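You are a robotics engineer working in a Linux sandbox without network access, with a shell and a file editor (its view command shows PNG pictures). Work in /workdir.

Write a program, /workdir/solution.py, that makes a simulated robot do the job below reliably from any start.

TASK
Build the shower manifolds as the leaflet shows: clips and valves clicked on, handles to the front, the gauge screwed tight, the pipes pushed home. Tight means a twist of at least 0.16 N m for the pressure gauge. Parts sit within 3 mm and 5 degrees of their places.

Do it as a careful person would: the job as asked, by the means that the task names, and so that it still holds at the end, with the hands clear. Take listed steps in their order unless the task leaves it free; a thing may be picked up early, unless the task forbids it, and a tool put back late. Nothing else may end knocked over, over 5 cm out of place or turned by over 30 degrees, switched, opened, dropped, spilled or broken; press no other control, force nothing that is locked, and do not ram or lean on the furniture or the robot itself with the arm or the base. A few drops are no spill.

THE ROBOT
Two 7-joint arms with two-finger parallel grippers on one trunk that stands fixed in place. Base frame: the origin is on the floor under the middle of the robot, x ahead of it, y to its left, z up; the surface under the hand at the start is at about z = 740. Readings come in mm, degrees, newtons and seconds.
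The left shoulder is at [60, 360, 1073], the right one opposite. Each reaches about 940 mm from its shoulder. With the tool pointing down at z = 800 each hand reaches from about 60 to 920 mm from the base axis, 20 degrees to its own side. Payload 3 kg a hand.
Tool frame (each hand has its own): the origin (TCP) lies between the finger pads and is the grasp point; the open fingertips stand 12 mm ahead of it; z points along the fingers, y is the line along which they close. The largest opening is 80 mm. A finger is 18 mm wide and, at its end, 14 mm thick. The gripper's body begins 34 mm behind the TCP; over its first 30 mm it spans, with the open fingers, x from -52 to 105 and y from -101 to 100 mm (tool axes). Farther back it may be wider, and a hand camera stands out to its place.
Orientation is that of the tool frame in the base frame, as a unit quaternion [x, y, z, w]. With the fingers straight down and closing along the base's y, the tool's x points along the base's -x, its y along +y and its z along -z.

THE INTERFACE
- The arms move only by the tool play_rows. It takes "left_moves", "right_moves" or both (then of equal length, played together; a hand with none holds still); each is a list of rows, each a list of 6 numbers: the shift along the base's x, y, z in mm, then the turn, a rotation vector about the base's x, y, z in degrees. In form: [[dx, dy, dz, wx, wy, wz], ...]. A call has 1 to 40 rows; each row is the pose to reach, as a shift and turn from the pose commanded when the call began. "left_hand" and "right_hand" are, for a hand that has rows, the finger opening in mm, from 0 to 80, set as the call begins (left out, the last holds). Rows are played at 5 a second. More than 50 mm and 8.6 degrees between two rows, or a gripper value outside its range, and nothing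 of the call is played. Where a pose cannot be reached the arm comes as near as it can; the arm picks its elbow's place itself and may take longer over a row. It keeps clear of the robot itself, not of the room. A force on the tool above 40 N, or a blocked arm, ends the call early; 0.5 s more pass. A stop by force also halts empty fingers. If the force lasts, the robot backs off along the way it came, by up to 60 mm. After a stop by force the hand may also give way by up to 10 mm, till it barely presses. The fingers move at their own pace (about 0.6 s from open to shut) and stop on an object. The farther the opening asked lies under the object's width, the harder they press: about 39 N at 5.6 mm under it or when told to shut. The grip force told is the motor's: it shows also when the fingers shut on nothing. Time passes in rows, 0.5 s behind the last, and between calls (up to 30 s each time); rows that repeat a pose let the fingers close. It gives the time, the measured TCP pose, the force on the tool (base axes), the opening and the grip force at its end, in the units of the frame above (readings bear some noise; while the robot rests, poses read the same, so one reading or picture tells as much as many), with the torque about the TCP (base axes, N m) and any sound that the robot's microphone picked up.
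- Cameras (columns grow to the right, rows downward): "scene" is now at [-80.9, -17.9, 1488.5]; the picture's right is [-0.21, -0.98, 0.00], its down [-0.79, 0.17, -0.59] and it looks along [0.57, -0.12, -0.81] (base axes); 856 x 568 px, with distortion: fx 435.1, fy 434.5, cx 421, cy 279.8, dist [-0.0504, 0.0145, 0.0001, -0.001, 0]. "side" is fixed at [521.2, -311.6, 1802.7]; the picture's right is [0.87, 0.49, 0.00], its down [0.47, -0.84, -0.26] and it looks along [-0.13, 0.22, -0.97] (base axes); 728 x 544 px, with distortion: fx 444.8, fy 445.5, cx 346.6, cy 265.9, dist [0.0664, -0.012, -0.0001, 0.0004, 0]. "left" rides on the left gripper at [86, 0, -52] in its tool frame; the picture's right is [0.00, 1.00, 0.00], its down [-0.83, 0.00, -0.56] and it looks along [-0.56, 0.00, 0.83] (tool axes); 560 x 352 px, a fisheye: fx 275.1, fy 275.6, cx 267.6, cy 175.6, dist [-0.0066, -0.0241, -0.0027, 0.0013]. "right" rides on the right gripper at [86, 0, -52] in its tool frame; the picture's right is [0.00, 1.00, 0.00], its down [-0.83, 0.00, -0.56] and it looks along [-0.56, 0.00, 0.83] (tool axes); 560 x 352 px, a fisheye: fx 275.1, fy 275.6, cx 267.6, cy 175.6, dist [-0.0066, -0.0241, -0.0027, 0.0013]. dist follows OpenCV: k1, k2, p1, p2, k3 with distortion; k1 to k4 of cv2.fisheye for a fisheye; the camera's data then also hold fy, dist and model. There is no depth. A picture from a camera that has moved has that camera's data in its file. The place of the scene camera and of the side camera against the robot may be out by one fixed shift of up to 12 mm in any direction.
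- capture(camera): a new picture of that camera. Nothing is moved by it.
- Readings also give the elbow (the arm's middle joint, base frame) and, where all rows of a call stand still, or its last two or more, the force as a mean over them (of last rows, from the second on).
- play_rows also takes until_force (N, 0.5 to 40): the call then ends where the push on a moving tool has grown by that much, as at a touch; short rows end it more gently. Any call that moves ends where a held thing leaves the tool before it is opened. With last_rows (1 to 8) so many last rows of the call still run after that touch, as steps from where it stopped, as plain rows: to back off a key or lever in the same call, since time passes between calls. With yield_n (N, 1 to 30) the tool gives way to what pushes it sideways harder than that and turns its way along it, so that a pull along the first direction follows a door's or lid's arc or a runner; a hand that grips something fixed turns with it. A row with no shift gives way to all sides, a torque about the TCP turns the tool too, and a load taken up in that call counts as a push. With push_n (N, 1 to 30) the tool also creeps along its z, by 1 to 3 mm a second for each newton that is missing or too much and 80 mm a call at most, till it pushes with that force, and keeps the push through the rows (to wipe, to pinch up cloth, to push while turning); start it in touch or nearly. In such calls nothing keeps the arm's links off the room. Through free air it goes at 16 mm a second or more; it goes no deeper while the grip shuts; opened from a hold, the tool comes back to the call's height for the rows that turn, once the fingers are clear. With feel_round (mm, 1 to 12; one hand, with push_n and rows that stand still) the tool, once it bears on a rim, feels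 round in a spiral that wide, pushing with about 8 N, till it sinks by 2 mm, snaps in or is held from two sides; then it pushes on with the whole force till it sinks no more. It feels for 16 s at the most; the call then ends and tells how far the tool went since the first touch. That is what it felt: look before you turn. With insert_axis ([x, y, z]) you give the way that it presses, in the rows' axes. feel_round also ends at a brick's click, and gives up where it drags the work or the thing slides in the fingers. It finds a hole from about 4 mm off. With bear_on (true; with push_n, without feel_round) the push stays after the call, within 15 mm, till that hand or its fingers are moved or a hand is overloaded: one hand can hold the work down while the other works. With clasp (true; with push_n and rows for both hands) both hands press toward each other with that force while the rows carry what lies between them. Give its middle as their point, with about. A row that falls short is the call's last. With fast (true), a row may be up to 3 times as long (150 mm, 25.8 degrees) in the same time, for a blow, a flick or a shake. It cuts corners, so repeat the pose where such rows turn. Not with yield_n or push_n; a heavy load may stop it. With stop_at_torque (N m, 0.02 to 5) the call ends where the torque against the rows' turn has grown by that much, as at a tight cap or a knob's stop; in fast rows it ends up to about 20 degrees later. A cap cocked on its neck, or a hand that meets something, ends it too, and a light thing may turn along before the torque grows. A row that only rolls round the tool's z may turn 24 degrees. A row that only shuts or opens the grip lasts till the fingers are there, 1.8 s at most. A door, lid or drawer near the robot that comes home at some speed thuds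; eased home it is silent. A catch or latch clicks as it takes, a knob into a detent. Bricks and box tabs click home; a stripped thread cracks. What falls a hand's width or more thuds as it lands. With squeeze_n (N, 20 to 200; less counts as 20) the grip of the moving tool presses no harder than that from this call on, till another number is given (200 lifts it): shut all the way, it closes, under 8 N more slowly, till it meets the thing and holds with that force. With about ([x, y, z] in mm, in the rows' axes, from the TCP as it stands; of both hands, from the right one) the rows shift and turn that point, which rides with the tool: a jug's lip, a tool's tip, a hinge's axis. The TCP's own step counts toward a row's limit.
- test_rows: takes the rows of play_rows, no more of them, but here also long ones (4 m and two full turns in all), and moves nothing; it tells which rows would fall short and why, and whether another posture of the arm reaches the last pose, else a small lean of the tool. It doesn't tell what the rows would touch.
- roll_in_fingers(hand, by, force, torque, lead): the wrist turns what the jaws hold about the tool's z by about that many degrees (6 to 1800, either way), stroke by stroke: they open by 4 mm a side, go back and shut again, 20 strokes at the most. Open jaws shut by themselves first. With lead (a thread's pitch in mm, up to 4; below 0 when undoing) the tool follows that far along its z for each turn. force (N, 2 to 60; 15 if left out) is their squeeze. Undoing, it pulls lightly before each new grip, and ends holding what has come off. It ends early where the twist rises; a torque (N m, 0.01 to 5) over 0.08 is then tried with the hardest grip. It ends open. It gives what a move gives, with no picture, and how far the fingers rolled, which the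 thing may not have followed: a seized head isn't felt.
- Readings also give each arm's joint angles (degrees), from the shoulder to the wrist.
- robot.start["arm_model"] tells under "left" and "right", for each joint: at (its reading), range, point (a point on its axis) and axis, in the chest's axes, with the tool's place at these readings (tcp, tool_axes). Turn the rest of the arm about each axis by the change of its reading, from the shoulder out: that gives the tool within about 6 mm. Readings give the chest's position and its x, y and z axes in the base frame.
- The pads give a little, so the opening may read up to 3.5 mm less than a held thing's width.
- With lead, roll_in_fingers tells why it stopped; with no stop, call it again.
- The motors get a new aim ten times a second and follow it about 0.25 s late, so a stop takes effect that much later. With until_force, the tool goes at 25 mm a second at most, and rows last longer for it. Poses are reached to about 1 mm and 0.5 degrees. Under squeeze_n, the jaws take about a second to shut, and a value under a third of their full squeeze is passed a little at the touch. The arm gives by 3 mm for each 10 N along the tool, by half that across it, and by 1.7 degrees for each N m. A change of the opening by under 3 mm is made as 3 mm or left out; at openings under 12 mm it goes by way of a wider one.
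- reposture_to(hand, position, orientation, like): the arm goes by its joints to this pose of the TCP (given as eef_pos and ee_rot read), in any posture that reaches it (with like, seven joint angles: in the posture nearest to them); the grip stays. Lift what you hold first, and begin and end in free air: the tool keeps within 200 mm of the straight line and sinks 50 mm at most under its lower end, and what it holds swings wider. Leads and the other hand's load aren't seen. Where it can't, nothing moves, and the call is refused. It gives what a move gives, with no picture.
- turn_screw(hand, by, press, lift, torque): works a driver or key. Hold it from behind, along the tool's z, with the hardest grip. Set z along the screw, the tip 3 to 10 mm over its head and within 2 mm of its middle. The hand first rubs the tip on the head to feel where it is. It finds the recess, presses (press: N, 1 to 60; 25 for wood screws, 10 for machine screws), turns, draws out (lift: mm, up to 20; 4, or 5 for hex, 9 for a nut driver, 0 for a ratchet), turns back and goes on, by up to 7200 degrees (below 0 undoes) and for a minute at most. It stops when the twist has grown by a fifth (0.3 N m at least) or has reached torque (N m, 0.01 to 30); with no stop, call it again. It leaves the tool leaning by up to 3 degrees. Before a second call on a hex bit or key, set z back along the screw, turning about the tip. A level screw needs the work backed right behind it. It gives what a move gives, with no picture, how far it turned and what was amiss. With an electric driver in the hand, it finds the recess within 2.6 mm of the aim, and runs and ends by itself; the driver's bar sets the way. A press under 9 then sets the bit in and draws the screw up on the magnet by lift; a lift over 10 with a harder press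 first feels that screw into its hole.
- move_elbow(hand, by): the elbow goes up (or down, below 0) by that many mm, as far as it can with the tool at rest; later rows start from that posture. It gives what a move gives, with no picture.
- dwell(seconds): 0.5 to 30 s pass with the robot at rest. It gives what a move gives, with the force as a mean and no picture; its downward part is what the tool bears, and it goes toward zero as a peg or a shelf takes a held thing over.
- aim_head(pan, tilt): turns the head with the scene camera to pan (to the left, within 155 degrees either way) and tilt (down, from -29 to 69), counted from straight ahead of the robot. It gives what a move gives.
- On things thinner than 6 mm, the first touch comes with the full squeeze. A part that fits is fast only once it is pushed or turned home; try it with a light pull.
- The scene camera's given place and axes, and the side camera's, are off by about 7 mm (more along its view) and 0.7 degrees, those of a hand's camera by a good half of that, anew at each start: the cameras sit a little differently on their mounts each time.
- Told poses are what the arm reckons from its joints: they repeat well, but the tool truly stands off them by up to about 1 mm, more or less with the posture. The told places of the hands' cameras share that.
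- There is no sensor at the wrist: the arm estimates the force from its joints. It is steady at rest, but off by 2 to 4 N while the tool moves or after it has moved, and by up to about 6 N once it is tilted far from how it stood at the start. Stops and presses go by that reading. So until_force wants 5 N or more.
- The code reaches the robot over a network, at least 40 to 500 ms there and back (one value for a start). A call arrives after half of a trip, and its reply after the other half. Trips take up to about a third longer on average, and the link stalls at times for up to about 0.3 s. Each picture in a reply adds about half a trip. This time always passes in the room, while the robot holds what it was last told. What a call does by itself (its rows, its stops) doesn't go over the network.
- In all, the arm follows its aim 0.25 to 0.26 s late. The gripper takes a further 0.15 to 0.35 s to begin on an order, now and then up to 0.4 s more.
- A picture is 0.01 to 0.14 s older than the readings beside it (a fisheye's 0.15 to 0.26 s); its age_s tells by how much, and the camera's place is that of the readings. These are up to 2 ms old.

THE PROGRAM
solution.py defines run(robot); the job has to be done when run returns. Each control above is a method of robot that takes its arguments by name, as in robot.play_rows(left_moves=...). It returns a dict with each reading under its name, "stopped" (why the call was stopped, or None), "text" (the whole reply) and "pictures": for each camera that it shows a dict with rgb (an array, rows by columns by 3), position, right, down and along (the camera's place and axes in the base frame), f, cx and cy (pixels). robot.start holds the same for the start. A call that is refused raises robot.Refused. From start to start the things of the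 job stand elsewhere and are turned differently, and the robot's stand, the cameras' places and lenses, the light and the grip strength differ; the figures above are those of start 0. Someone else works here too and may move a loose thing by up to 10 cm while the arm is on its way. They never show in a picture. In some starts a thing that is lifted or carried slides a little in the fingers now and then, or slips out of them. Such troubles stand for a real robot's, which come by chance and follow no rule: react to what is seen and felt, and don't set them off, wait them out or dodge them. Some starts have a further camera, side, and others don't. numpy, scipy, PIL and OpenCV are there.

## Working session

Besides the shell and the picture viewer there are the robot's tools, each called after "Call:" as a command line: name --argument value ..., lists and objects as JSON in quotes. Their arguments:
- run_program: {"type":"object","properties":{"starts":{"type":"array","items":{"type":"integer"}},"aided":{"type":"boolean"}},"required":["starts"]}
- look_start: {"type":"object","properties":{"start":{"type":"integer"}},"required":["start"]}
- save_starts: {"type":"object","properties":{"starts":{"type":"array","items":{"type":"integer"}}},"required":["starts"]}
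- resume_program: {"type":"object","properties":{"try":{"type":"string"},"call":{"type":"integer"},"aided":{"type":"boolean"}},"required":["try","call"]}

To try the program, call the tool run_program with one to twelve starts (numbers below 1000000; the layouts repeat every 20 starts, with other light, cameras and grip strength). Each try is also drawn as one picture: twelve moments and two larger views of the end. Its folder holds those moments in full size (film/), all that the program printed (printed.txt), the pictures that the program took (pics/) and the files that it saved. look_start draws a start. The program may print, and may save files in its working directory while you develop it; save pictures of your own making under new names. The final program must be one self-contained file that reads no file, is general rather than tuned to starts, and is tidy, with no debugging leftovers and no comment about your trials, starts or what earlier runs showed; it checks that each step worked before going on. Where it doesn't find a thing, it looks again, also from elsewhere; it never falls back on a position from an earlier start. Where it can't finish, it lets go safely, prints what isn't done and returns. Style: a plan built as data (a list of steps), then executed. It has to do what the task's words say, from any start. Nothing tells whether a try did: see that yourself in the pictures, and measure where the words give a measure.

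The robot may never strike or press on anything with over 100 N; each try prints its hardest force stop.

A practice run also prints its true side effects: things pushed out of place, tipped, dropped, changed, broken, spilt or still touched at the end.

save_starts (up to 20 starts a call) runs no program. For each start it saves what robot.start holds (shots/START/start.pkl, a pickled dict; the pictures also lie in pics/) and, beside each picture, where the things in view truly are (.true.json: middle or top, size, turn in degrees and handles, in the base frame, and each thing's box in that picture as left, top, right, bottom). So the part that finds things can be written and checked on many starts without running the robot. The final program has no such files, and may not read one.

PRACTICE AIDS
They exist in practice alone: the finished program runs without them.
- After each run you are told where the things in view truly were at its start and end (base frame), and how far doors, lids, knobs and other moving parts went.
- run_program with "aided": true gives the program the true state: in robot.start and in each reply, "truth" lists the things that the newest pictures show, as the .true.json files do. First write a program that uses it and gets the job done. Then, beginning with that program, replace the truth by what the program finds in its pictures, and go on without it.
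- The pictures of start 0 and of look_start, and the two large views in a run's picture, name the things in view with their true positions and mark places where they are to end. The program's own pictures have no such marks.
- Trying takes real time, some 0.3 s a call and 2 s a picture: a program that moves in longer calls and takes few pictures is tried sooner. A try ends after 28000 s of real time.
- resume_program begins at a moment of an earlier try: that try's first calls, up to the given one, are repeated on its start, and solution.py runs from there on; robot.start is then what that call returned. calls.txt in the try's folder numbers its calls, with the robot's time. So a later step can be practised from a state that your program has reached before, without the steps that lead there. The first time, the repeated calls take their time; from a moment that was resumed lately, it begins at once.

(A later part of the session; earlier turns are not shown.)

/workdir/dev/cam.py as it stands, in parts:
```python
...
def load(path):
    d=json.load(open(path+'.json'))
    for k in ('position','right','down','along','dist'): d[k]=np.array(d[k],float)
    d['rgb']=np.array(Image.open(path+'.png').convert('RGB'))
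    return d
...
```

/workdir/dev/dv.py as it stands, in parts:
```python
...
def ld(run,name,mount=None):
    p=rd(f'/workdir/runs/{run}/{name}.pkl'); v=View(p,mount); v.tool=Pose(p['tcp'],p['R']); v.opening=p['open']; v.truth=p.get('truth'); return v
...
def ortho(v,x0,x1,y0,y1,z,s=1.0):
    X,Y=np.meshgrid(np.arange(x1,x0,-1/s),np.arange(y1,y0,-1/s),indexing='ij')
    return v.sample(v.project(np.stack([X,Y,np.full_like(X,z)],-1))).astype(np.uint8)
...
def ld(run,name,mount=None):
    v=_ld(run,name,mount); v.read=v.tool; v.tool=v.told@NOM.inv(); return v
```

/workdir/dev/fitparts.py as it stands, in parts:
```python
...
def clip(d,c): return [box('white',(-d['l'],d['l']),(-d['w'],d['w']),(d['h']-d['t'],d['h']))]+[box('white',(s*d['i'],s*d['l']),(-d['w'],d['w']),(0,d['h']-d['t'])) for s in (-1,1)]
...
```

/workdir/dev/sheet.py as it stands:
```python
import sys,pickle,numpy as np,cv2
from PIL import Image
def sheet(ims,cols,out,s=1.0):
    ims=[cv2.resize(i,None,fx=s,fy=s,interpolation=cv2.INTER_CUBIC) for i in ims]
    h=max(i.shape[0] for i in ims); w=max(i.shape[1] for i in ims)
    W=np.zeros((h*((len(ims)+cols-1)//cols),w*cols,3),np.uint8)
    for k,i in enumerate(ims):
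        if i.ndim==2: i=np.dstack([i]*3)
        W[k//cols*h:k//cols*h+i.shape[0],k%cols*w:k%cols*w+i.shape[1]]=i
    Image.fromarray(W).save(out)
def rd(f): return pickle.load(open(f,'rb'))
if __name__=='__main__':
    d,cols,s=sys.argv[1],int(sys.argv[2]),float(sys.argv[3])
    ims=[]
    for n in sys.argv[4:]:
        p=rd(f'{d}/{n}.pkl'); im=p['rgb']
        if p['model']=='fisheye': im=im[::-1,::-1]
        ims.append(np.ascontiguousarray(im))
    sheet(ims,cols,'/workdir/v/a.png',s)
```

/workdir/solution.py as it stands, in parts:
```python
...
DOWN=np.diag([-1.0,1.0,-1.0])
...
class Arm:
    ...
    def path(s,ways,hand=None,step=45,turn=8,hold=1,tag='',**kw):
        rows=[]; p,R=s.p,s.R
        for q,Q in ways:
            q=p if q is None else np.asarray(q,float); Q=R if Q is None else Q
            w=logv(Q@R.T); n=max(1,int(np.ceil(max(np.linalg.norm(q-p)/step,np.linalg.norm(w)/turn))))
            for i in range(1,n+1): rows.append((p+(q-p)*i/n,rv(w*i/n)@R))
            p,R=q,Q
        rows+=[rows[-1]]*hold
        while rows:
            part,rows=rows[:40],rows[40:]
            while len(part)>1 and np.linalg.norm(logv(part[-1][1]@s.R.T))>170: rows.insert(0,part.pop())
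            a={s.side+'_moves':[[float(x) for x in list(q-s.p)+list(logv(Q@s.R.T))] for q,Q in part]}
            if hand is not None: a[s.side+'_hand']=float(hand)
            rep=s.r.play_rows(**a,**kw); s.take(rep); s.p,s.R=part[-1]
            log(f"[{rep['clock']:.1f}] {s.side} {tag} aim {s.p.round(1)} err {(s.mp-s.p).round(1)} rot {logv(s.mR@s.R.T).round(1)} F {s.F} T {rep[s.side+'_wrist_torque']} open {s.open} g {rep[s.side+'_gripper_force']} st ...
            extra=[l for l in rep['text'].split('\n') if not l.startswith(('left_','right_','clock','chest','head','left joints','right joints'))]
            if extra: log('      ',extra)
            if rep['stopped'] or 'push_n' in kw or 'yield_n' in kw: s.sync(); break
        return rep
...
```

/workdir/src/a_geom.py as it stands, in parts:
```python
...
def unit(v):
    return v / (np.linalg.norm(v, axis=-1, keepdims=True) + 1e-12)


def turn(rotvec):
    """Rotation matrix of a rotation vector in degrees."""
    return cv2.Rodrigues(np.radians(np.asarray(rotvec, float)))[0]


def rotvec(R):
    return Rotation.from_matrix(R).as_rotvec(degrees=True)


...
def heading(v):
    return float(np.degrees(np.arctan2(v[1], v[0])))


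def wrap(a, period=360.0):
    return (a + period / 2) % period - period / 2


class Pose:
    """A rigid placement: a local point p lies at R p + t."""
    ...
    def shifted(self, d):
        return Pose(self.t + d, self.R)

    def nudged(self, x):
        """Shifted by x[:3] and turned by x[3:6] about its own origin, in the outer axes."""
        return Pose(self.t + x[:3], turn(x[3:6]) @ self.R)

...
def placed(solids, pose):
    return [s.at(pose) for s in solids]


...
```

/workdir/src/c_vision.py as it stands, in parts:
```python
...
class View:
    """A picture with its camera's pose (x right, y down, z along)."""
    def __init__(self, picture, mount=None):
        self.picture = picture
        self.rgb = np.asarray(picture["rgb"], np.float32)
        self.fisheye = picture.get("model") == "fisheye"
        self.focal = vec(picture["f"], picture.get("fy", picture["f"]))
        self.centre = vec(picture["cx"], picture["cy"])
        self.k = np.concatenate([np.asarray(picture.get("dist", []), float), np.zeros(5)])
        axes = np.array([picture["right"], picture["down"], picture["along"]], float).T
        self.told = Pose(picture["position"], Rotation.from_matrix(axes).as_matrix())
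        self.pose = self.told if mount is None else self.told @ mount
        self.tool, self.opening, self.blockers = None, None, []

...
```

View /workdir/v/a.png

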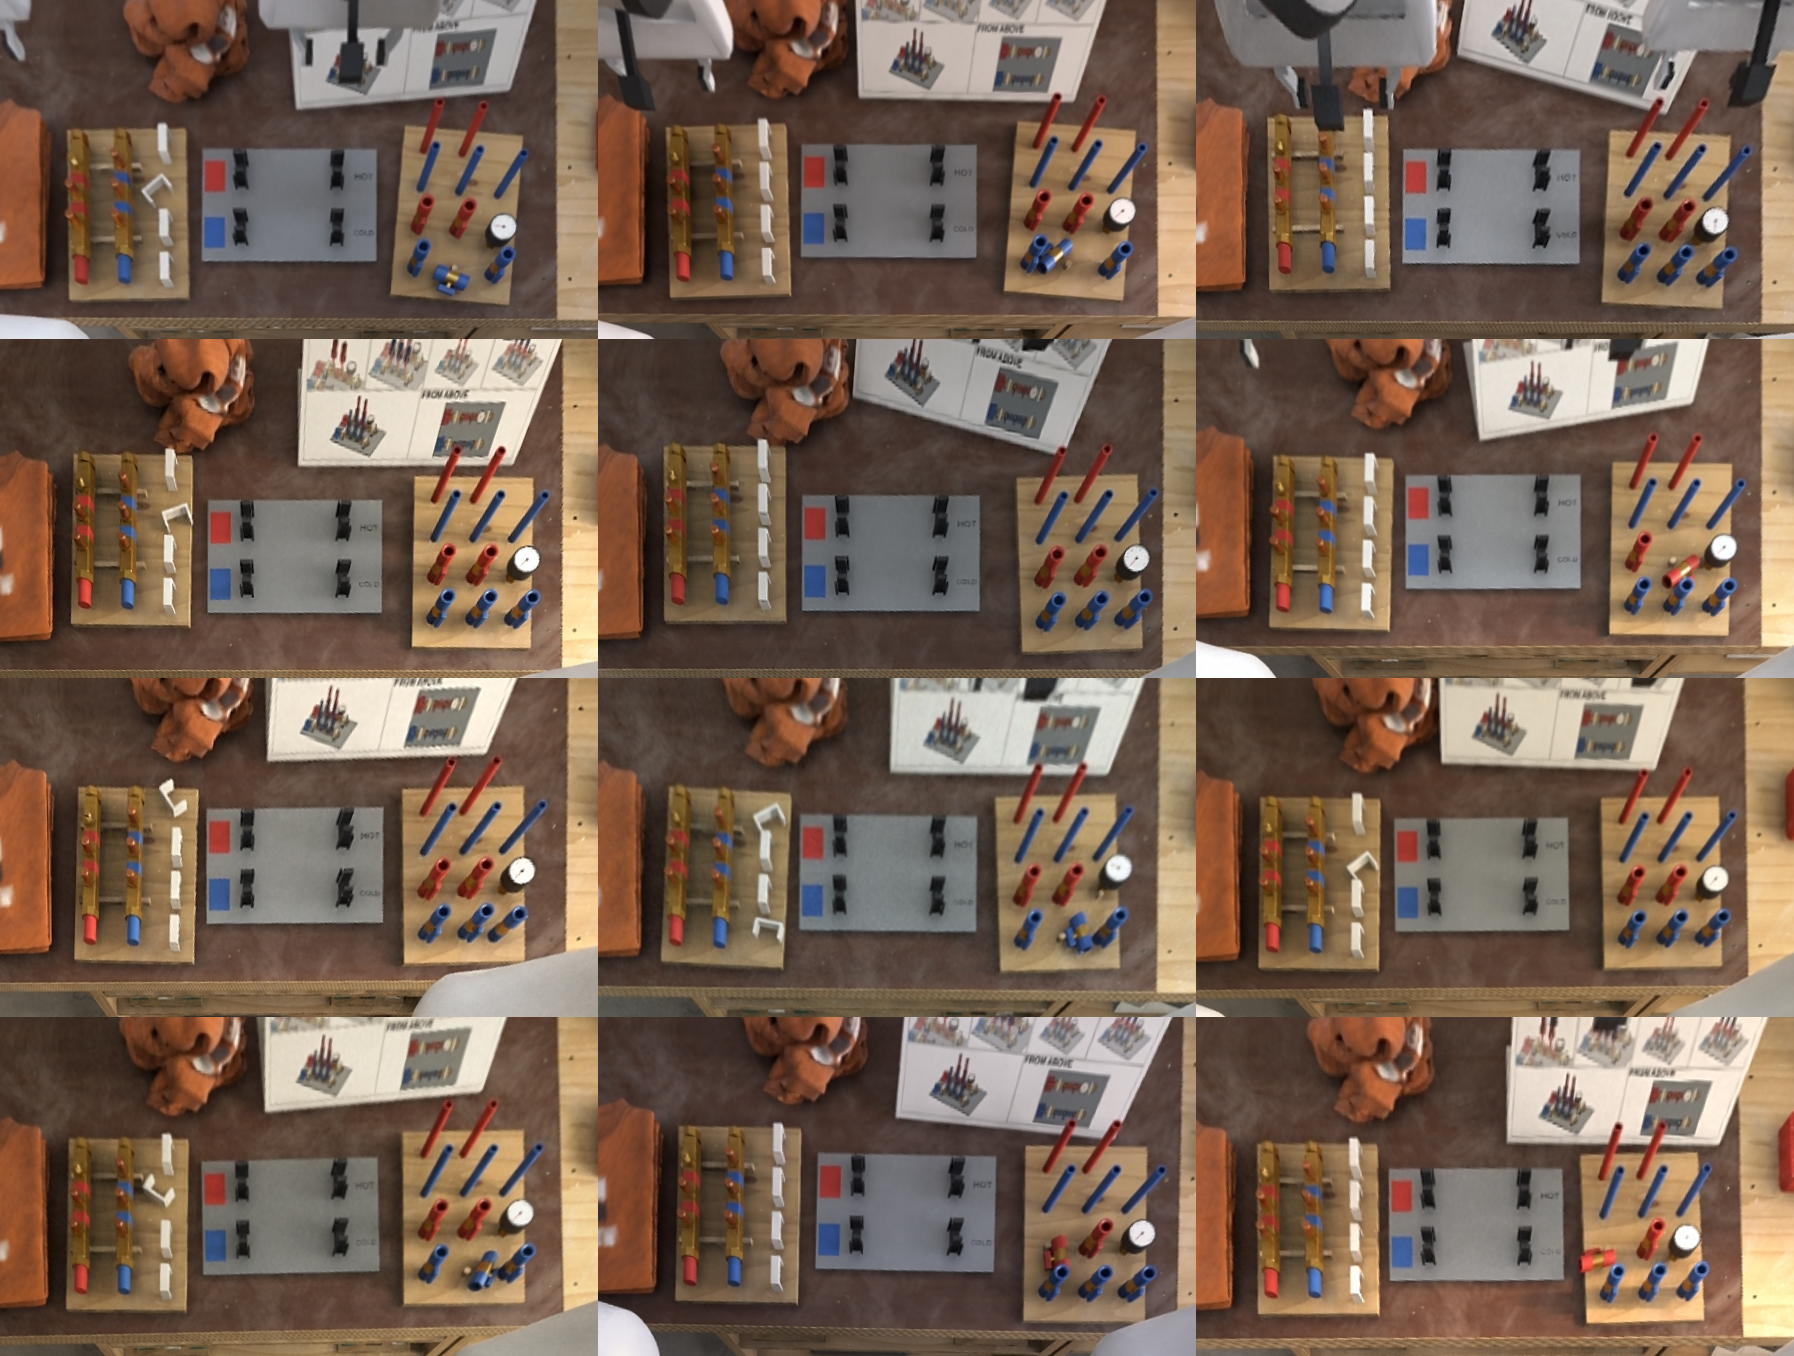

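```bash
cd /workdir; cat > src/b_models.py <<'EOF'
# ---------------------------------------------------------------- the things

ROW_X = {"red": 55.0, "blue": -55.0}
CRADLE_Y = (92.0, -92.0)
SEAT_Z = 14.0
BAR = 24.0
PITCH = 55.0
PORT_Z = 28.0
STUB_TOP = 48.0
BOARD = 6.0


def plate_solids():
    """Origin in the middle of the top face, x from the cold row to the hot row."""
    cradle = [box("black", (-12.65, 12.65), (-8.05, 8.05), (0, 13.75))]
    for a in (-1, 1):
        cradle.append(box("black", (a * 12.65, a * 20.4), (-8.05, 8.05), (0, 37)))
        cradle += [box("black", (a * 20.4, a * 26), (b * 8.6, b * 12.4), (0, 28.5)) for b in (-1, 1)]
    solids = [box("grey", (-109.7, 109.7), (-169.8, 169.8), (-0.5, 0)),
              box("unseen", (-109.6, 109.6), (-169.7, 169.7), (-BOARD, -0.5))]
    for colour, x in ROW_X.items():
        solids.append(box(colour, (x - 30.1, x + 30.1), (124.9, 165.4), (0, 0.05)))
        for y in CRADLE_Y:
            solids += placed(cradle, Pose((x, y, 0)))
    return solids


def manifold_solids(colour):
    """Origin under the middle port, x from the coloured inlet to the closed end."""
    axis = (0, 0, BAR / 2)
    solids = [box("brass", (-104.5, 104.5), (-11.7, 11.7), (0.3, BAR - 0.3)), rod(colour, 10.9, (-157.7, -118), 0, axis),
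              rod("unseen", 14.6, (-118, -104.5), 0, axis), rod("unseen", 14.6, (104.5, 117), 0, axis)]
    for x in (-PITCH / 2, PITCH / 2):
        solids.append(box(colour, (x - 9.2, x + 9.2), (-12, 12), (0, BAR)))
    for x in (-PITCH, 0, PITCH):
        solids.append(rod("brass", 11, (BAR - 0.3, PORT_Z), 2, (x, 0, 0)))
        stud = colour == "red" and x > 0
        solids.append(rod("brass", 5, (PORT_Z, 40), 2, (x, 0, 0)) if stud
                      else rod("copper", 7.3, (PORT_Z, STUB_TOP - 0.4), 2, (x, 0, 0)))
    return solids


def clip_solids(colour):
    """Origin between the feet, x along the bridge."""
    legs = [box(colour, (s * 21.5, s * 25.1), (-7.7, 7.7), (0.2, 25)) for s in (-1, 1)]
    return legs + [box(colour, (-25.1, 25.1), (-7.7, 7.7), (25, 29.8))]


def gauge_solids(colour):
    """Origin under the nut."""
    return [rod(colour, 24.8, (26, 45.8)), rod("white", 22.1, (45, 45.85)), rod("brass", 10.5, (0, 26))]


def valve_solids(colour):
    """Origin in the lower mouth, the handle toward -x; both ends are alike."""
    return [rod(colour, 12.7, (0.2, 21.3)), rod(colour, 12.7, (42.7, 63.8)), rod("brass", 11.4, (21.3, 42.7)),
            rod("hole", 8.1, (0.15, 1)), rod("hole", 8.1, (63, 63.85)), rod("brass", 3, (-18, -10), 0, (0, 0, 32)),
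            box(colour, (-27.2, -17.3), (-4.2, 4.2), (16.1, 47.9))]


def pipe_solids(colour):
    """Origin in the lower mouth."""
    return [rod(colour, 7.75, (0, 90)), rod("hole", 5.3, (-0.05, 1)), rod("hole", 5.3, (89, 90.05))]


SOLIDS = {"manifold": manifold_solids, "clip": clip_solids, "gauge": gauge_solids,
          "valve": valve_solids, "pipe": pipe_solids}
PLATE = plate_solids()

# ---------------------------------------------------------------- the hand

CAMERA = Pose((86, 0, -52), Rotation.from_matrix([[0, -0.8268, -0.5625], [1, 0, 0], [0, -0.5625, 0.8268]]).as_matrix())


def pad_solids(opening):
    """The finger ends as the hand's camera sees them."""
    solids = []
    for s in (-1, 1):
        def across(a, b):
            return s * (opening / 2 + a), s * (opening / 2 + b)

        solids += [box("black", (-10.1, 9), across(0.6, 8.9), (-5.6, 8.6)),
                   box("white", (-10.1, 9), across(8.9, 13.8), (-5.6, 8.6)),
                   box("unseen", (-10, 8), across(-1, 1.5), (-6, 11)),
                   box("unseen", (-10, 10), across(10.5, 30), (-40, -7))]
    return solids


def hand_solids(opening, pad=0.0):
    """Fingers (the first four), body, camera and wrist, as room that the hand takes up."""
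    solids = []
    for s in (-1, 1):
        o = opening / 2
        solids += [box("unseen", (-9.5 - pad, 9.5 + pad), (s * (o - pad), s * (o + 14 + pad)), (-9 - pad, 10 + pad)),
                   box("unseen", (-10.5, 10.5), (s * (o + 6), s * (o + 26)), (-34, -9))]
    return solids + [box("unseen", (-22, 22), (-101, 101), (-100, -34)), box("unseen", (-53, -22), (-20, 20), (-92, -46)),
                     box("unseen", (68, 106), (-17, 17), (-72, -34)), box("unseen", (22, 75), (-7, 7), (-92, -58)),
                     rod("unseen", 52, (-260, -100))]


EOF
cat > src/d_arm.py <<'EOF'
# ---------------------------------------------------------------- the arms

class Trouble(Exception):
    """A step went wrong in a way that another attempt may mend."""


class Kinematics:
    """The arm's joints, to tell which poses it reaches and in what posture."""

    def __init__(self, start, side):
        model = start["arm_model"][side]
        chest = Pose(start["chest position"], np.array(start["chest axes"]).T)
        self.at, self.range = np.array(model["at"]), np.array(model["range"])
        self.points, self.axes = chest(model["point"]), unit(np.array(model["axis"]) @ chest.R.T)
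        self.tool = chest @ Pose(model["tcp"], Rotation.from_matrix(np.array(model["tool_axes"]).T).as_matrix())
        self.shoulder = self.points[0]

    def forward(self, q):
        """The tool's pose, and each joint's point and axis."""
        chain, points, axes = Pose(), [], []
        for point, axis, change in zip(self.points, self.axes, q - self.at):
            points.append(chain(point))
            axes.append(chain.R @ axis)
            R = turn(axis * change)
            chain = chain @ Pose(point - R @ point, R)
        return chain @ self.tool, np.array(points), np.array(axes)

    def solve(self, pose, margin=6.0):
        """Joint angles with the elbow up and away from all limits, or None."""
        lo, hi = self.range[:, 0] + margin, self.range[:, 1] - margin
        wrist = pose((0, 0, -200)) - self.shoulder
        q = vec(heading(wrist) * self.axes[0][2], 5, 0, 115, 0, 60, 0)
        tool, _, axes = self.forward(q)
        twist = wrap(heading(pose.R[:, 1]) - heading(tool.R[:, 1])) * axes[6][2]
        q[6] = wrap(twist - self.range[6].mean()) + self.range[6].mean()
        for _ in range(40):
            q = np.clip(q, lo, hi)
            tool, points, axes = self.forward(q)
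            miss = np.concatenate([pose.t - tool.t, 4 * rotvec(pose.R @ tool.R.T)])
            if np.linalg.norm(miss) < 1:
                return q
            J = np.vstack([np.radians(np.cross(axes, tool.t - points).T), 4 * axes.T])
            freedom = vec(1, 1, 0.15, 1, 1, 1, 1)
            for _ in range(2):
                step = freedom * (J.T @ np.linalg.solve((J * freedom) @ J.T + 0.02 * np.eye(6), miss))
                freedom[((q <= lo) & (step < 0)) | ((q >= hi) & (step > 0))] = 1e-4
            q = q + step * min(1.0, 20 / np.abs(step).max())
        return None


class Arm:
    """One arm. Poses are those of the tool as its own camera places it among the things."""

    def __init__(self, robot, side):
        self.robot, self.side = robot, side
        self.kin = Kinematics(robot.start, side)
        self.outward = 1.0 if side == "left" else -1.0
        self.mount, self.shift, self.bias = Pose(), np.zeros(3), np.zeros(3)
        self.part, self.grip = None, None
        self.read(robot.start)
        self.aim = self.reading

    def read(self, reply):
        def get(name):
            return np.array(reply[f"{self.side}_{name}"], float)

        self.reading = Pose(get("eef_pos"), Rotation.from_quat(get("ee_rot")).as_matrix())
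        self.force = get("mean force") if f"{self.side}_mean force" in reply else get("force")
        self.torque, self.joints, self.opening = get("wrist_torque"), get("joint angles"), float(get("opening"))
        self.reply = reply

    @property
    def pose(self):
        return self.reading.shifted(self.bias)

    @property
    def goal(self):
        return self.aim.shifted(self.bias)

    def rows_to(self, targets, step, swing):
        """Poses of the rows that lead through the targets, in the frame of the readings."""
        poses, last = [], self.aim
        for target in targets:
            target = target.shifted(-self.bias)
            d, w = target.t - last.t, rotvec(target.R @ last.R.T)
            joints = self.kin.solve(target) if np.linalg.norm(w) > 100 else None
            if joints is not None:
                roll = (w @ last.R[:, 2]) * (self.kin.forward(self.joints)[2][6] @ self.reading.R[:, 2])
                if abs(self.joints[6] + roll - joints[6]) > 200:
                    w = w - 360 * unit(w)
            n = int(np.ceil(max(np.linalg.norm(d) / step, np.linalg.norm(w) / swing, 1)))
            poses += [last.nudged(np.concatenate([d, w]) * i / n) for i in range(1, n + 1)]
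            last = target
        return poses

    def relative(self, poses):
        """Rows for poses, with the turn carried on smoothly past half a circle."""
        rows, before = [], np.zeros(3)
        for p in poses:
            w = rotvec(p.R @ self.aim.R.T)
            before = min((w, w - 360 * unit(w)), key=lambda c: np.linalg.norm(c - before))
            rows.append([round(float(c), 3) for c in (*(p.t - self.aim.t), *before)])
        return rows

    def move(self, *targets, step=40.0, swing=8.0, rest=1, opening=None, **options):
        """Goes through the targets in straight lines. Returns why it stopped early, or None."""
        poses = self.rows_to(targets or [self.goal], step, swing)
        poses += poses[-1:] * rest
        if opening is not None:
            options[f"{self.side}_hand"] = float(np.clip(opening, 0, 80))
        while poses:
            batch, poses = poses[:40], poses[40:]
            self.read(self.robot.play_rows(**{f"{self.side}_moves": self.relative(batch)}, **options))
            self.aim = batch[-1]
            note_move(self, options)  #DEV
            off, turned = self.reading.gap(self.aim)
            if self.reply["stopped"] or {"push_n", "yield_n"} & set(options) or off > 3 or turned > 2.5:
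                self.aim = self.reading
                return self.reply["stopped"] or (None if {"push_n", "yield_n"} & set(options) else "short")
        return None

    def can_follow(self, *targets):
        rows = self.relative(self.rows_to(targets, 120, 25))
        reply = self.robot.test_rows(**{f"{self.side}_moves": rows})
        log("test", self.side, {k: v for k, v in reply.items() if k != "text"} if 0 else reply["text"][:400])  #DEV
        return reply

    def reposture(self, pose):
        """Goes to the pose by the joints, into the posture with the elbow up."""
        joints = self.kin.solve(pose)
        if joints is None:
            raise Trouble(f"the {self.side} arm does not reach")
        target = pose.shifted(-self.bias)
        try:
            self.read(self.robot.reposture_to(hand=self.side, position=target.t.tolist(), like=joints.tolist(),
                                              orientation=Rotation.from_matrix(target.R).as_quat().tolist()))
        except self.robot.Refused as refusal:
            raise Trouble(f"the {self.side} arm cannot change its posture ({refusal})")
        self.aim = self.reading
        note_move(self, {"reposture": joints.round()})  #DEV

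    def look(self):
        """A picture from this hand's camera."""
        self.read(self.robot.capture(camera=self.side))
        picture = dict(self.reply["pictures"][self.side])
        picture["position"] = np.asarray(picture["position"]) + self.shift
        view = View(picture, self.mount)
        view.tool, view.opening = view.told @ CAMERA.inv(), self.opening
        view.blockers = placed(hand_solids(self.opening, 1.5)[:5], view.tool)
        self.bias = view.tool.t - self.reading.t
        note_view(self, view)  #DEV
        return view

    def viewpoint(self, spot, distance, yaw, tilt):
        """The tool pose at which the camera looks at the spot; tilt 34 looks straight down."""
        R = turn(yaw * EZ) @ turn(tilt * EY) @ DOWN
        return Pose(spot - R @ CAMERA((0, 0, distance)), R)


EOF
cat > dev/hooks.py <<'EOF'
import pickle as _pk, time as _tm
np.set_printoptions(precision=1,suppress=True,linewidth=200)
_LOG=open('log.txt','w'); _N=[0]
def log(*a): print(*a,file=_LOG,flush=True)
def note_move(a,opt):
    r=a.reply
    extra=[l for l in r['text'].split('\n') if l and not l.startswith(('left_','right_','clock','chest','head','left joints','right joints'))]
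    log(f"  [{r['clock']:.1f}] {a.side[0].upper()} at {a.pose.t} ypr {rotvec(a.pose.R@DOWN.T)} err {a.reading.t-a.aim.t} F {a.force} T {[round(float(t),2) for t in a.torque]} op {a.opening} g {r[a.side+'_gripper_force']} q {a.joints.round().astype(int)} {opt or ''} {r['stopped'] or ''} {extra or ''}")
def note_view(a,v):
    _N[0]+=1; v.name=f'p{_N[0]:03d}'
    p=dict(v.picture); p['tcp']=a.reading.t; p['R']=a.reading.R; p['open']=a.opening; p['truth']=a.reply.get('truth'); p['mount']=(a.mount.t,a.mount.R); p['side']=a.side
    p['rgb']=None; p['png']=cv2.imencode('.png',v.picture['rgb'])[1]
    _pk.dump(p,open(v.name+'.pkl','wb')); log(f"  [{a.reply['clock']:.1f}] {a.side[0].upper()} picture {v.name} off {v.tool.t-a.aim.t} bias {a.bias}")
EOF
cat > dev/mk.sh <<'EOF'
#!/bin/bash
# mk.sh [experiment]: dev build
cd /workdir
{ cat src/[a-y]_*.py; cat dev/hooks.py; if [ -n "$1" ]; then cat dev/$1.py; else cat src/z_*.py; fi; } > solution.py
python3 -m py_compile solution.py && wc -l solution.py
EOF
chmod +x dev/mk.sh
python3 - <<'EOF'
s=open('/workdir/dev/sheet.py').read()
s=s.replace("def rd(f): return pickle.load(open(f,'rb'))","def rd(f):\n    p=pickle.load(open(f,'rb'))\n    if isinstance(p,dict) and p.get('png') is not None: p['rgb']=cv2.imdecode(p['png'],1)\n    return p")
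open('/workdir/dev/sheet.py','w').write(s)
EOF
cat > dev/e4.py <<'EOF'
def run(robot):
    L=Arm(robot,'left'); A=Arm(robot,'right')
    T=lambda p,yaw,tilt=0: Pose(p,turn(yaw*EZ)@turn(tilt*EY)@DOWN)
    A.can_follow(T((300,-460,900),0))
    A.move(T((300,-460,900),0)); log(A.kin.solve(A.pose))
    A.can_follow(T((300,-460,900),-130))
    A.move(T((300,-460,900),90)); log(A.kin.solve(A.pose))
    A.move(T((300,-460,900),170))
    A.move(T((300,-460,900),-80))
    A.move(T((450,-200,900),0)); log(A.kin.solve(A.pose))
    A.reposture(T((450,-250,900),0))
    A.move(T((280,-400,900),0))
    A.reposture(T((280,-400,900),0))
    A.move(T((280,-400,880),0))
    A.move(T((450,-250,950),0))
    # hand-over: left gives, right takes
    H=vec(460,-60,930); u=unit(vec(0,-1,1))
    L.move(T(H,-90,-45),opening=10)
    A.move(T(H+120*u,90,-45),opening=62)
    for d in (70,50,40,30,24,20):
        A.move(T(H+d*u,90,-45),step=10,until_force=8)
    A.look(); L.look()
    A.move(T(H+100*u,90,-45))
    # right gives, left takes, rolled
    u=unit(vec(0,1,1))
    L.move(T(H+140*u,-90,-45),opening=40); A.move(T(H,90,-45),opening=25)
    for roll in (0,60,90):
        P=lambda d: Pose(H+d*u,T(H,-90,-45).R@turn(-roll*EZ))
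        L.move(P(140)); L.move(P(52),step=15,until_force=8); L.move(P(140))
    log(L.reply['text'])
EOF
dev/mk.sh e4
```

```text
632 solution.py
```

Call:
run_program --starts '[0]'

```text
start 0: the program crashed; ended at 24 s after 9 calls; force stops 0; side effects: none; picture: runs/005_start0/film.png
truly, at the start (base frame, mm): hot manifold middle [460.0, 282.0, 785.0], turned 1.0 degrees; red pipe tail middle [553.0, -386.0, 797.0], turned -90.0 degrees; red pipe tail middle [553.0, -461.0, 797.0], turned -90.0 degrees; cold manifold middle [461.0, 201.0, 785.0], turned 1.0 degrees; blue pipe tail middle [478.0, -386.0, 797.0], turned -90.0 degrees; blue pipe tail middle [478.0, -461.0, 797.0], turned -90.0 degrees; blue pipe tail middle [479.0, -536.0, 797.0], turned -90.0 degrees; red push-fit valve middle [395.0, -387.0, 784.0], turned -90.0 degrees; red push-fit valve middle [395.0, -462.0, 784.0], turned -90.0 degrees; blue push-fit valve middle [315.0, -388.0, 784.0], turned -90.0 degrees; blue push-fit valve middle [315.0, -463.0, 784.0], turned -90.0 degrees; blue push-fit valve middle [316.0, -538.0, 784.0], turned -90.0 degrees; saddle clip middle [347.0, 122.0, 767.0], turned -89.0 degrees; saddle clip middle [427.0, 123.0, 767.0], turned -89.0 degrees; saddle clip middle [507.0, 124.0, 767.0], turned -89.0 degrees; saddle clip middle [599.0, 136.0, 760.0], turned -123.0 degrees
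truly, at the end (base frame, mm): hot manifold middle [460.0, 282.0, 785.0], turned 1.0 degrees; red pipe tail middle [553.0, -386.0, 797.0], turned -90.0 degrees; red pipe tail middle [553.0, -461.0, 797.0], turned -90.0 degrees; cold manifold middle [461.0, 201.0, 785.0], turned 1.0 degrees; blue pipe tail middle [478.0, -386.0, 797.0], turned -90.0 degrees; blue pipe tail middle [478.0, -461.0, 797.0], turned -90.0 degrees; blue pipe tail middle [479.0, -536.0, 797.0], turned -90.0 degrees; red push-fit valve middle [395.0, -387.0, 784.0], turned -90.0 degrees; red push-fit valve middle [395.0, -462.0, 784.0], turned -90.0 degrees; blue push-fit valve middle [315.0, -388.0, 784.0], turned -90.0 degrees; blue push-fit valve middle [315.0, -463.0, 784.0], turned -90.0 degrees; blue push-fit valve middle [316.0, -538.0, 784.0], turned -90.0 degrees; saddle clip middle [347.0, 122.0, 767.0], turned -89.0 degrees; saddle clip middle [427.0, 123.0, 767.0], turned -89.0 degrees; saddle clip middle [507.0, 124.0, 767.0], turned -89.0 degrees; saddle clip middle [599.0, 136.0, 760.0], turned -123.0 degrees
Traceback (most recent call last):
  File "solution.py", line 615, in run
    A.reposture(T((280,-400,900),0))
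    ~~~~~~~~~~~^^^^^^^^^^^^^^^^^^^^^
  File "solution.py", line 562, in reposture
    raise Trouble(f"the {self.side} arm does not reach")
<run_path>.Trouble: the right arm does not reach
```

```bash
cd /workdir; cat runs/005_start0/log.txt | sed -E 's/ T \[[^]]*\]//; s/ +/ /g' | cut -c1-420 | head -60
```

```text
test right every row is in reach
 [4.6] R at [ 299.6 -460.8 900. ] ypr [0. 0. 0.] err [-0.4 -0.8 0. ] F [0.8 0. 0. ] op 80.0 g 0.0 q [-77 -78 77 174 76 80 -71] 
None
test right every row is in reach
 [8.2] R at [ 300. -459.8 899.7] ypr [ 0. 0. 90.2] err [ 0. 0.2 -0.3] F [ 0.3 -0.5 -0.8] op 80.0 g 0.0 q [ -77 -79 77 174 76 81 -161] 
None
 [10.5] R at [ 302.2 -460.8 900.3] ypr [ 0.6 0. 140.4] err [ 2.2 -0.8 0.3] F [-0.6 -1.4 0. ] op 80.0 g 0.1 q [ -75 -69 74 174 71 71 -209] ['right hand out of reach, approached as far as the arm can: row 8 (row 8: joint 4, 7 at its end (1 is at the shoulder); short by 2.0 mm and 8.0 degrees)']
 [11.4] R at [ 303.2 -460.6 900. ] ypr [ 0.6 0. 141.9] err [ 3.2 -0.6 0. ] F [ 0.6 0.4 -0.5] op 80.0 g 0.1 q [ -74 -65 72 174 69 67 -209] ['right hand out of reach, approached as far as the arm can: row 1 (row 1: joint 4, 7 at its end (1 is at the shoulder); short by 1.0 mm and 6.0 degrees)']
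 [16.0] R at [ 450.7 -199.8 900. ] ypr [ 0.2 0.2 -0.2] err [0.7 0.2 0. ] F [ 0.8 -0.4 -0.9] op 80.0 g 0.1 q [-64 -80 86 145 81 84 -29] 
[ 22.2 -3.1 0. 152. 0.6 31.3 22. ]
 [19.3] R at [ 449.7 -249.7 900.2] ypr [-0.1 -0.1 -0.1] err [0. 0. 0.] F [ 0.6 -0.4 0. ] op 80.0 g 0.0 q [ 14 -6 2 155 0 30 16] {'reposture': array([ 16., -6., -0., 155., 0., 31., 16.])} 
 [23.6] R at [ 315.2 -370. 899.7] ypr [0.1 0.1 0. ] err [35.2 30. -0.3] F [ 0.3 -0.6 0.4] op 80.0 g 0.1 q [-59 -99 83 174 84 100 -53] ['right hand out of reach, approached as far as the arm can: row 5 (row 5: joint 2, 4 at its end (1 is at the shoulder); short by 8.0 mm and 0.0 degrees)']
```

```bash
cd /workdir; python3 - <<'EOF'
s=open('dev/e4.py').read()
a=s.index("    A.can_follow(T((300,-460,900),0))"); b=s.index("    A.move(T((450,-250,950),0))")
s=s[:a]+"""    r=A.can_follow(T((250,-400,900),0)); log([k for k in r])
    for p,t in (((400,-400,900),0),((370,-400,900),0),((370,-400,870),0),((330,-400,900),15),((295,-400,900),25),((295,-400,870),25),((450,-200,900),0)):
        A.move(T(p,0,t)); log(A.kin.solve(A.pose))
"""+s[b:]
open('dev/e4.py','w').write(s)
EOF
dev/mk.sh e4; cat > dev/lg.sh <<'EOF'
#!/bin/bash
cat /workdir/runs/$1/log.txt | sed -E 's/ T \[[^]]*\]//; s/ +/ /g; s/\[ /[/g; s/ \]/]/g' | cut -c1-${2:-330}
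EOF
chmod +x dev/lg.sh
```

```text
624 solution.py
```

Call:
run_program --starts '[0]'

```text
start 0: the program crashed; ended at 29 s after 18 calls; force stops 0; side effects: none; picture: runs/006_start0/film.png
truly, at the start (base frame, mm): hot manifold middle [460.0, 282.0, 785.0], turned 1.0 degrees; red pipe tail middle [553.0, -386.0, 797.0], turned -90.0 degrees; red pipe tail middle [553.0, -461.0, 797.0], turned -90.0 degrees; cold manifold middle [461.0, 201.0, 785.0], turned 1.0 degrees; blue pipe tail middle [478.0, -386.0, 797.0], turned -90.0 degrees; blue pipe tail middle [478.0, -461.0, 797.0], turned -90.0 degrees; blue pipe tail middle [479.0, -536.0, 797.0], turned -90.0 degrees; red push-fit valve middle [395.0, -387.0, 784.0], turned -90.0 degrees; red push-fit valve middle [395.0, -462.0, 784.0], turned -90.0 degrees; blue push-fit valve middle [315.0, -388.0, 784.0], turned -90.0 degrees; blue push-fit valve middle [315.0, -463.0, 784.0], turned -90.0 degrees; blue push-fit valve middle [316.0, -538.0, 784.0], turned -90.0 degrees; saddle clip middle [347.0, 122.0, 767.0], turned -89.0 degrees; saddle clip middle [427.0, 123.0, 767.0], turned -89.0 degrees; saddle clip middle [507.0, 124.0, 767.0], turned -89.0 degrees; saddle clip middle [599.0, 136.0, 760.0], turned -123.0 degrees
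truly, at the end (base frame, mm): hot manifold middle [460.0, 282.0, 785.0], turned 1.0 degrees; red pipe tail middle [553.0, -386.0, 797.0], turned -90.0 degrees; red pipe tail middle [553.0, -461.0, 797.0], turned -90.0 degrees; cold manifold middle [461.0, 201.0, 785.0], turned 1.0 degrees; blue pipe tail middle [478.0, -386.0, 797.0], turned -90.0 degrees; blue pipe tail middle [478.0, -461.0, 797.0], turned -90.0 degrees; blue pipe tail middle [479.0, -536.0, 797.0], turned -90.0 degrees; red push-fit valve middle [395.0, -387.0, 784.0], turned -90.0 degrees; red push-fit valve middle [395.0, -462.0, 784.0], turned -90.0 degrees; blue push-fit valve middle [315.0, -388.0, 784.0], turned -90.0 degrees; blue push-fit valve middle [315.0, -463.0, 784.0], turned -90.0 degrees; blue push-fit valve middle [316.0, -538.0, 784.0], turned -90.0 degrees; saddle clip middle [347.0, 122.0, 767.0], turned -89.0 degrees; saddle clip middle [427.0, 123.0, 767.0], turned -89.0 degrees; saddle clip middle [507.0, 124.0, 767.0], turned -89.0 degrees; saddle clip middle [599.0, 136.0, 760.0], turned -123.0 degrees
Traceback (most recent call last):
  File "solution.py", line 616, in run
    A.look(); L.look()
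    ~~~~~~^^
  File "solution.py", line 574, in look
    self.read(self.robot.capture(camera=self.side))
    ~~~~~~~~~^^^^^^^^^^^^^^^^^^^^^^^^^^^^^^^^^^^^^^
  File "solution.py", line 497, in read
    self.reading = Pose(get("eef_pos"), Rotation.from_quat(get("ee_rot")).as_matrix())
                        ~~~^^^^^^^^^^^
  File "solution.py", line 495, in get
    return np.array(reply[f"{self.side}_{name}"], float)
                    ~~~~~^^^^^^^^^^^^^^^^^^^^^^^
KeyError: 'right_eef_pos'
```

```bash
cd /workdir; dev/lg.sh 006_start0 | head -45
```

```text
test right right hand would fall short: row 3 (row 3: joint 2, 4 at its end (1 is at the shoulder); short by 73.0 mm and 0.0 degrees; another posture of the arm reaches the last pose)
['stopped', 'text', 'right hand would fall short', 'pictures']
 [2.5] R at [399.5 -400. 900.9] ypr [0. 0. 0.1] err [-0.5 0. 0.9] F [0.7 0.4 0.3] op 80.0 g 0.0 q [-1 -16 -7 166 -4 30 -4] 
[-6.8 -16.3 -0. 166.4 0. 30. -6.9]
 [3.6] R at [370. -400. 900.1] ypr [0. 0. 0.] err [0. 0. 0.1] F [0.9 -0.9 0.8] op 80.0 g 0.0 q [-2 -22 -7 171 -5 30 -4] 
[-56.3 -35.5 60.8 168. 48.6 42.5 -40.6]
 [4.8] R at [369.2 -399.6 869.7] ypr [0. 0.1 0.1] err [-0.8 0.4 -0.3] F [0.5 -0.5 1.] op 80.0 g 0.1 q [-1 -15 -7 172 -5 23 -4] 
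[-63.2 -29.7 70.2 168. 53.4 35.6 -43.5]
 [6.1] R at [330.1 -400.7 900.5] ypr [0.2 15.1 0.] err [0.1 -0.7 0.5] F [1.2 -0.5 0.] op 80.0 g 0.1 q [-2 -22 -6 168 -6 49 -4] 
[-7.8 -21.7 0. 168. -2.4 48.7 -6.]
 [7.5] R at [294.7 -400.3 900.6] ypr [0. 25. -0.1] err [-0.3 -0.3 0.6] F [-0.1 -1.5 -0.4] op 80.0 g 0.0 q [-2 -22 -6 167 -6 59 -3] 
[-7.7 -21.5 0. 167.4 -3.7 58.9 -4.9]
 [8.6] R at [294.5 -400.3 870.6] ypr [0. 25. -0.1] err [-0.5 -0.3 0.6] F [-0.5 -0.6 -1.2] op 80.0 g 0.0 q [-2 -15 -6 168 -6 52 -3] 
[-7.8 -15.2 -0.1 168. -4.2 52.1 -4.4]
 [10.9] R at [449.4 -200.1 900.4] ypr [0. 0.2 0.1] err [-0.6 -0.1 0.4] F [0.7 -0.9 -0.6] op 80.0 g 0.2 q [12 -3 10 152 1 32 21] 
[22.3 -3.3 -0. 152.2 0.2 31.4 22.1]
 [12.3] R at [449.6 -250.3 950.4] ypr [0.1 0.1 0.] err [-0.4 -0.3 0.4] F [-0.6 -0.2 -0.5] op 80.0 g 0.0 q [10 -13 6 153 2 40 14] 
 [15.8] L at [459.4 -60.8 930.3] ypr [-35.1 -35.1 -84.9] err [-0.6 -0.8 0.3] F [0.7 -0.5 -0.4] op 10.1 g 0.0 q [5 16 40 131 78 23 -119] {'left_hand': 10.0} 
 [19.3] R at [459.7 -144.9 1015.6] ypr [35. -35.4 85.1] err [-0.3 -0. 0.7] F [-0.3 -1.1 0.9] op 62.1 g 0.0 q [50 -17 -32 150 54 43 -112] {'right_hand': 62.0} 
 [22.3] R at [459.3 -109.4 979.3] ypr [35. -35.4 84.9] err [-0.7 0.1 -0.2] F [-0.3 -1.9 1.3] op 62.1 g 0.1 q [55 -9 -31 148 66 40 -120] {'until_force': 8} 
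 [24.0] R at [459.7 -95.5 965.1] ypr [35. -35.4 84.9] err [-0.3 -0.1 -0.3] F [-0.3 -1.3 1.4] op 62.1 g 0.1 q [56 -6 -30 147 70 40 -122] {'until_force': 8} 
 [25.4] R at [459.3 -88.5 958.4] ypr [35. -35.4 84.9] err [-0.7 -0.2 0.1] F [-0.5 -0.8 0.9] op 62.1 g 0.2 q [56 -4 -30 146 73 39 -124] {'until_force': 8} 
 [26.7] R at [459.2 -81.2 951.] ypr [35. -35.4 84.9] err [-0.8 0. -0.2] F [-0.5 -1.2 1.5] op 62.1 g 0.1 q [57 -2 -30 145 75 39 -125] {'until_force': 8} 
 [27.9] R at [459.9 -77.5 947.1] ypr [35. -35.4 84.9] err [-0.1 -0.5 0.1] F [-0.7 -1.4 2.2] op 62.1 g 0.1 q [57 -1 -29 145 76 39 -126] {'until_force': 8} 
 [29.0] R at [459.4 -74.3 944.5] ypr [35. -35.4 84.9] err [-0.6 -0.2 0.4] F [-0.5 -1.3 0.4] op 62.1 g 0.2 q [57 -1 -29 144 77 39 -126] {'until_force': 8} 
```

```bash
cd /workdir; python3 - <<'EOF'
s=open('src/d_arm.py').read()
s=s.replace('''        self.read(self.robot.capture(camera=self.side))
        picture = dict(self.reply["pictures"][self.side])
''','''        reply = self.robot.capture(camera=self.side)
        self.truth = reply.get("truth")  #DEV
        picture = dict(reply["pictures"][self.side])
''').replace('''        self.bias = view.tool.t - self.reading.t
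        note_view(self, view)  #DEV
''','''        self.looks += 1
        self.bias += (view.tool.t - self.reading.t - self.bias) / min(self.looks, 8)
        note_view(self, view)  #DEV
        if free:
            self.aim = view.tool.shifted(-self.bias)
''').replace("def look(self):\n        \"\"\"A picture from this hand's camera.\"\"\"","def look(self, free=True):\n        \"\"\"A picture from this hand's camera; free: nothing pushes the tool from where it was sent.\"\"\"").replace("self.part, self.grip = None, None","self.part, self.grip, self.looks = None, None, 0")
s=s.replace('''        log("test", self.side, {k: v for k, v in reply.items() if k != "text"} if 0 else reply["text"][:400])  #DEV
        return reply''','''        if "short" in reply["text"]: log("  test", self.side, reply["text"][:400])  #DEV
        return "short" not in reply["text"]''')
open('src/d_arm.py','w').write(s)
s=open('dev/hooks.py').read()
s=s.replace("a.reply.get('truth')","a.truth").replace("off {v.tool.t-a.aim.t}","off {v.tool.t-a.goal.t}")
open('dev/hooks.py','w').write(s)
EOF
cd dev; python3 -c "
from dv import *
ims=[]
for run,n,c in (('004_start7','rt0',(420,-460)),('004_start15','rt0',(535,-385)),('004_start7','lt0',(460,200))):
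    m=pickle.load(open(f'cal_{run}_{n[0]}.pkl','rb')); v=ld(run,n,Pose(m[0],m[1])); ims.append(ortho(v,c[0]-200,c[0]+200,c[1]-150,c[1]+150,752.5,2))
sheet(ims,3,'../v/a.png')
"
```

```text
(no output)
```

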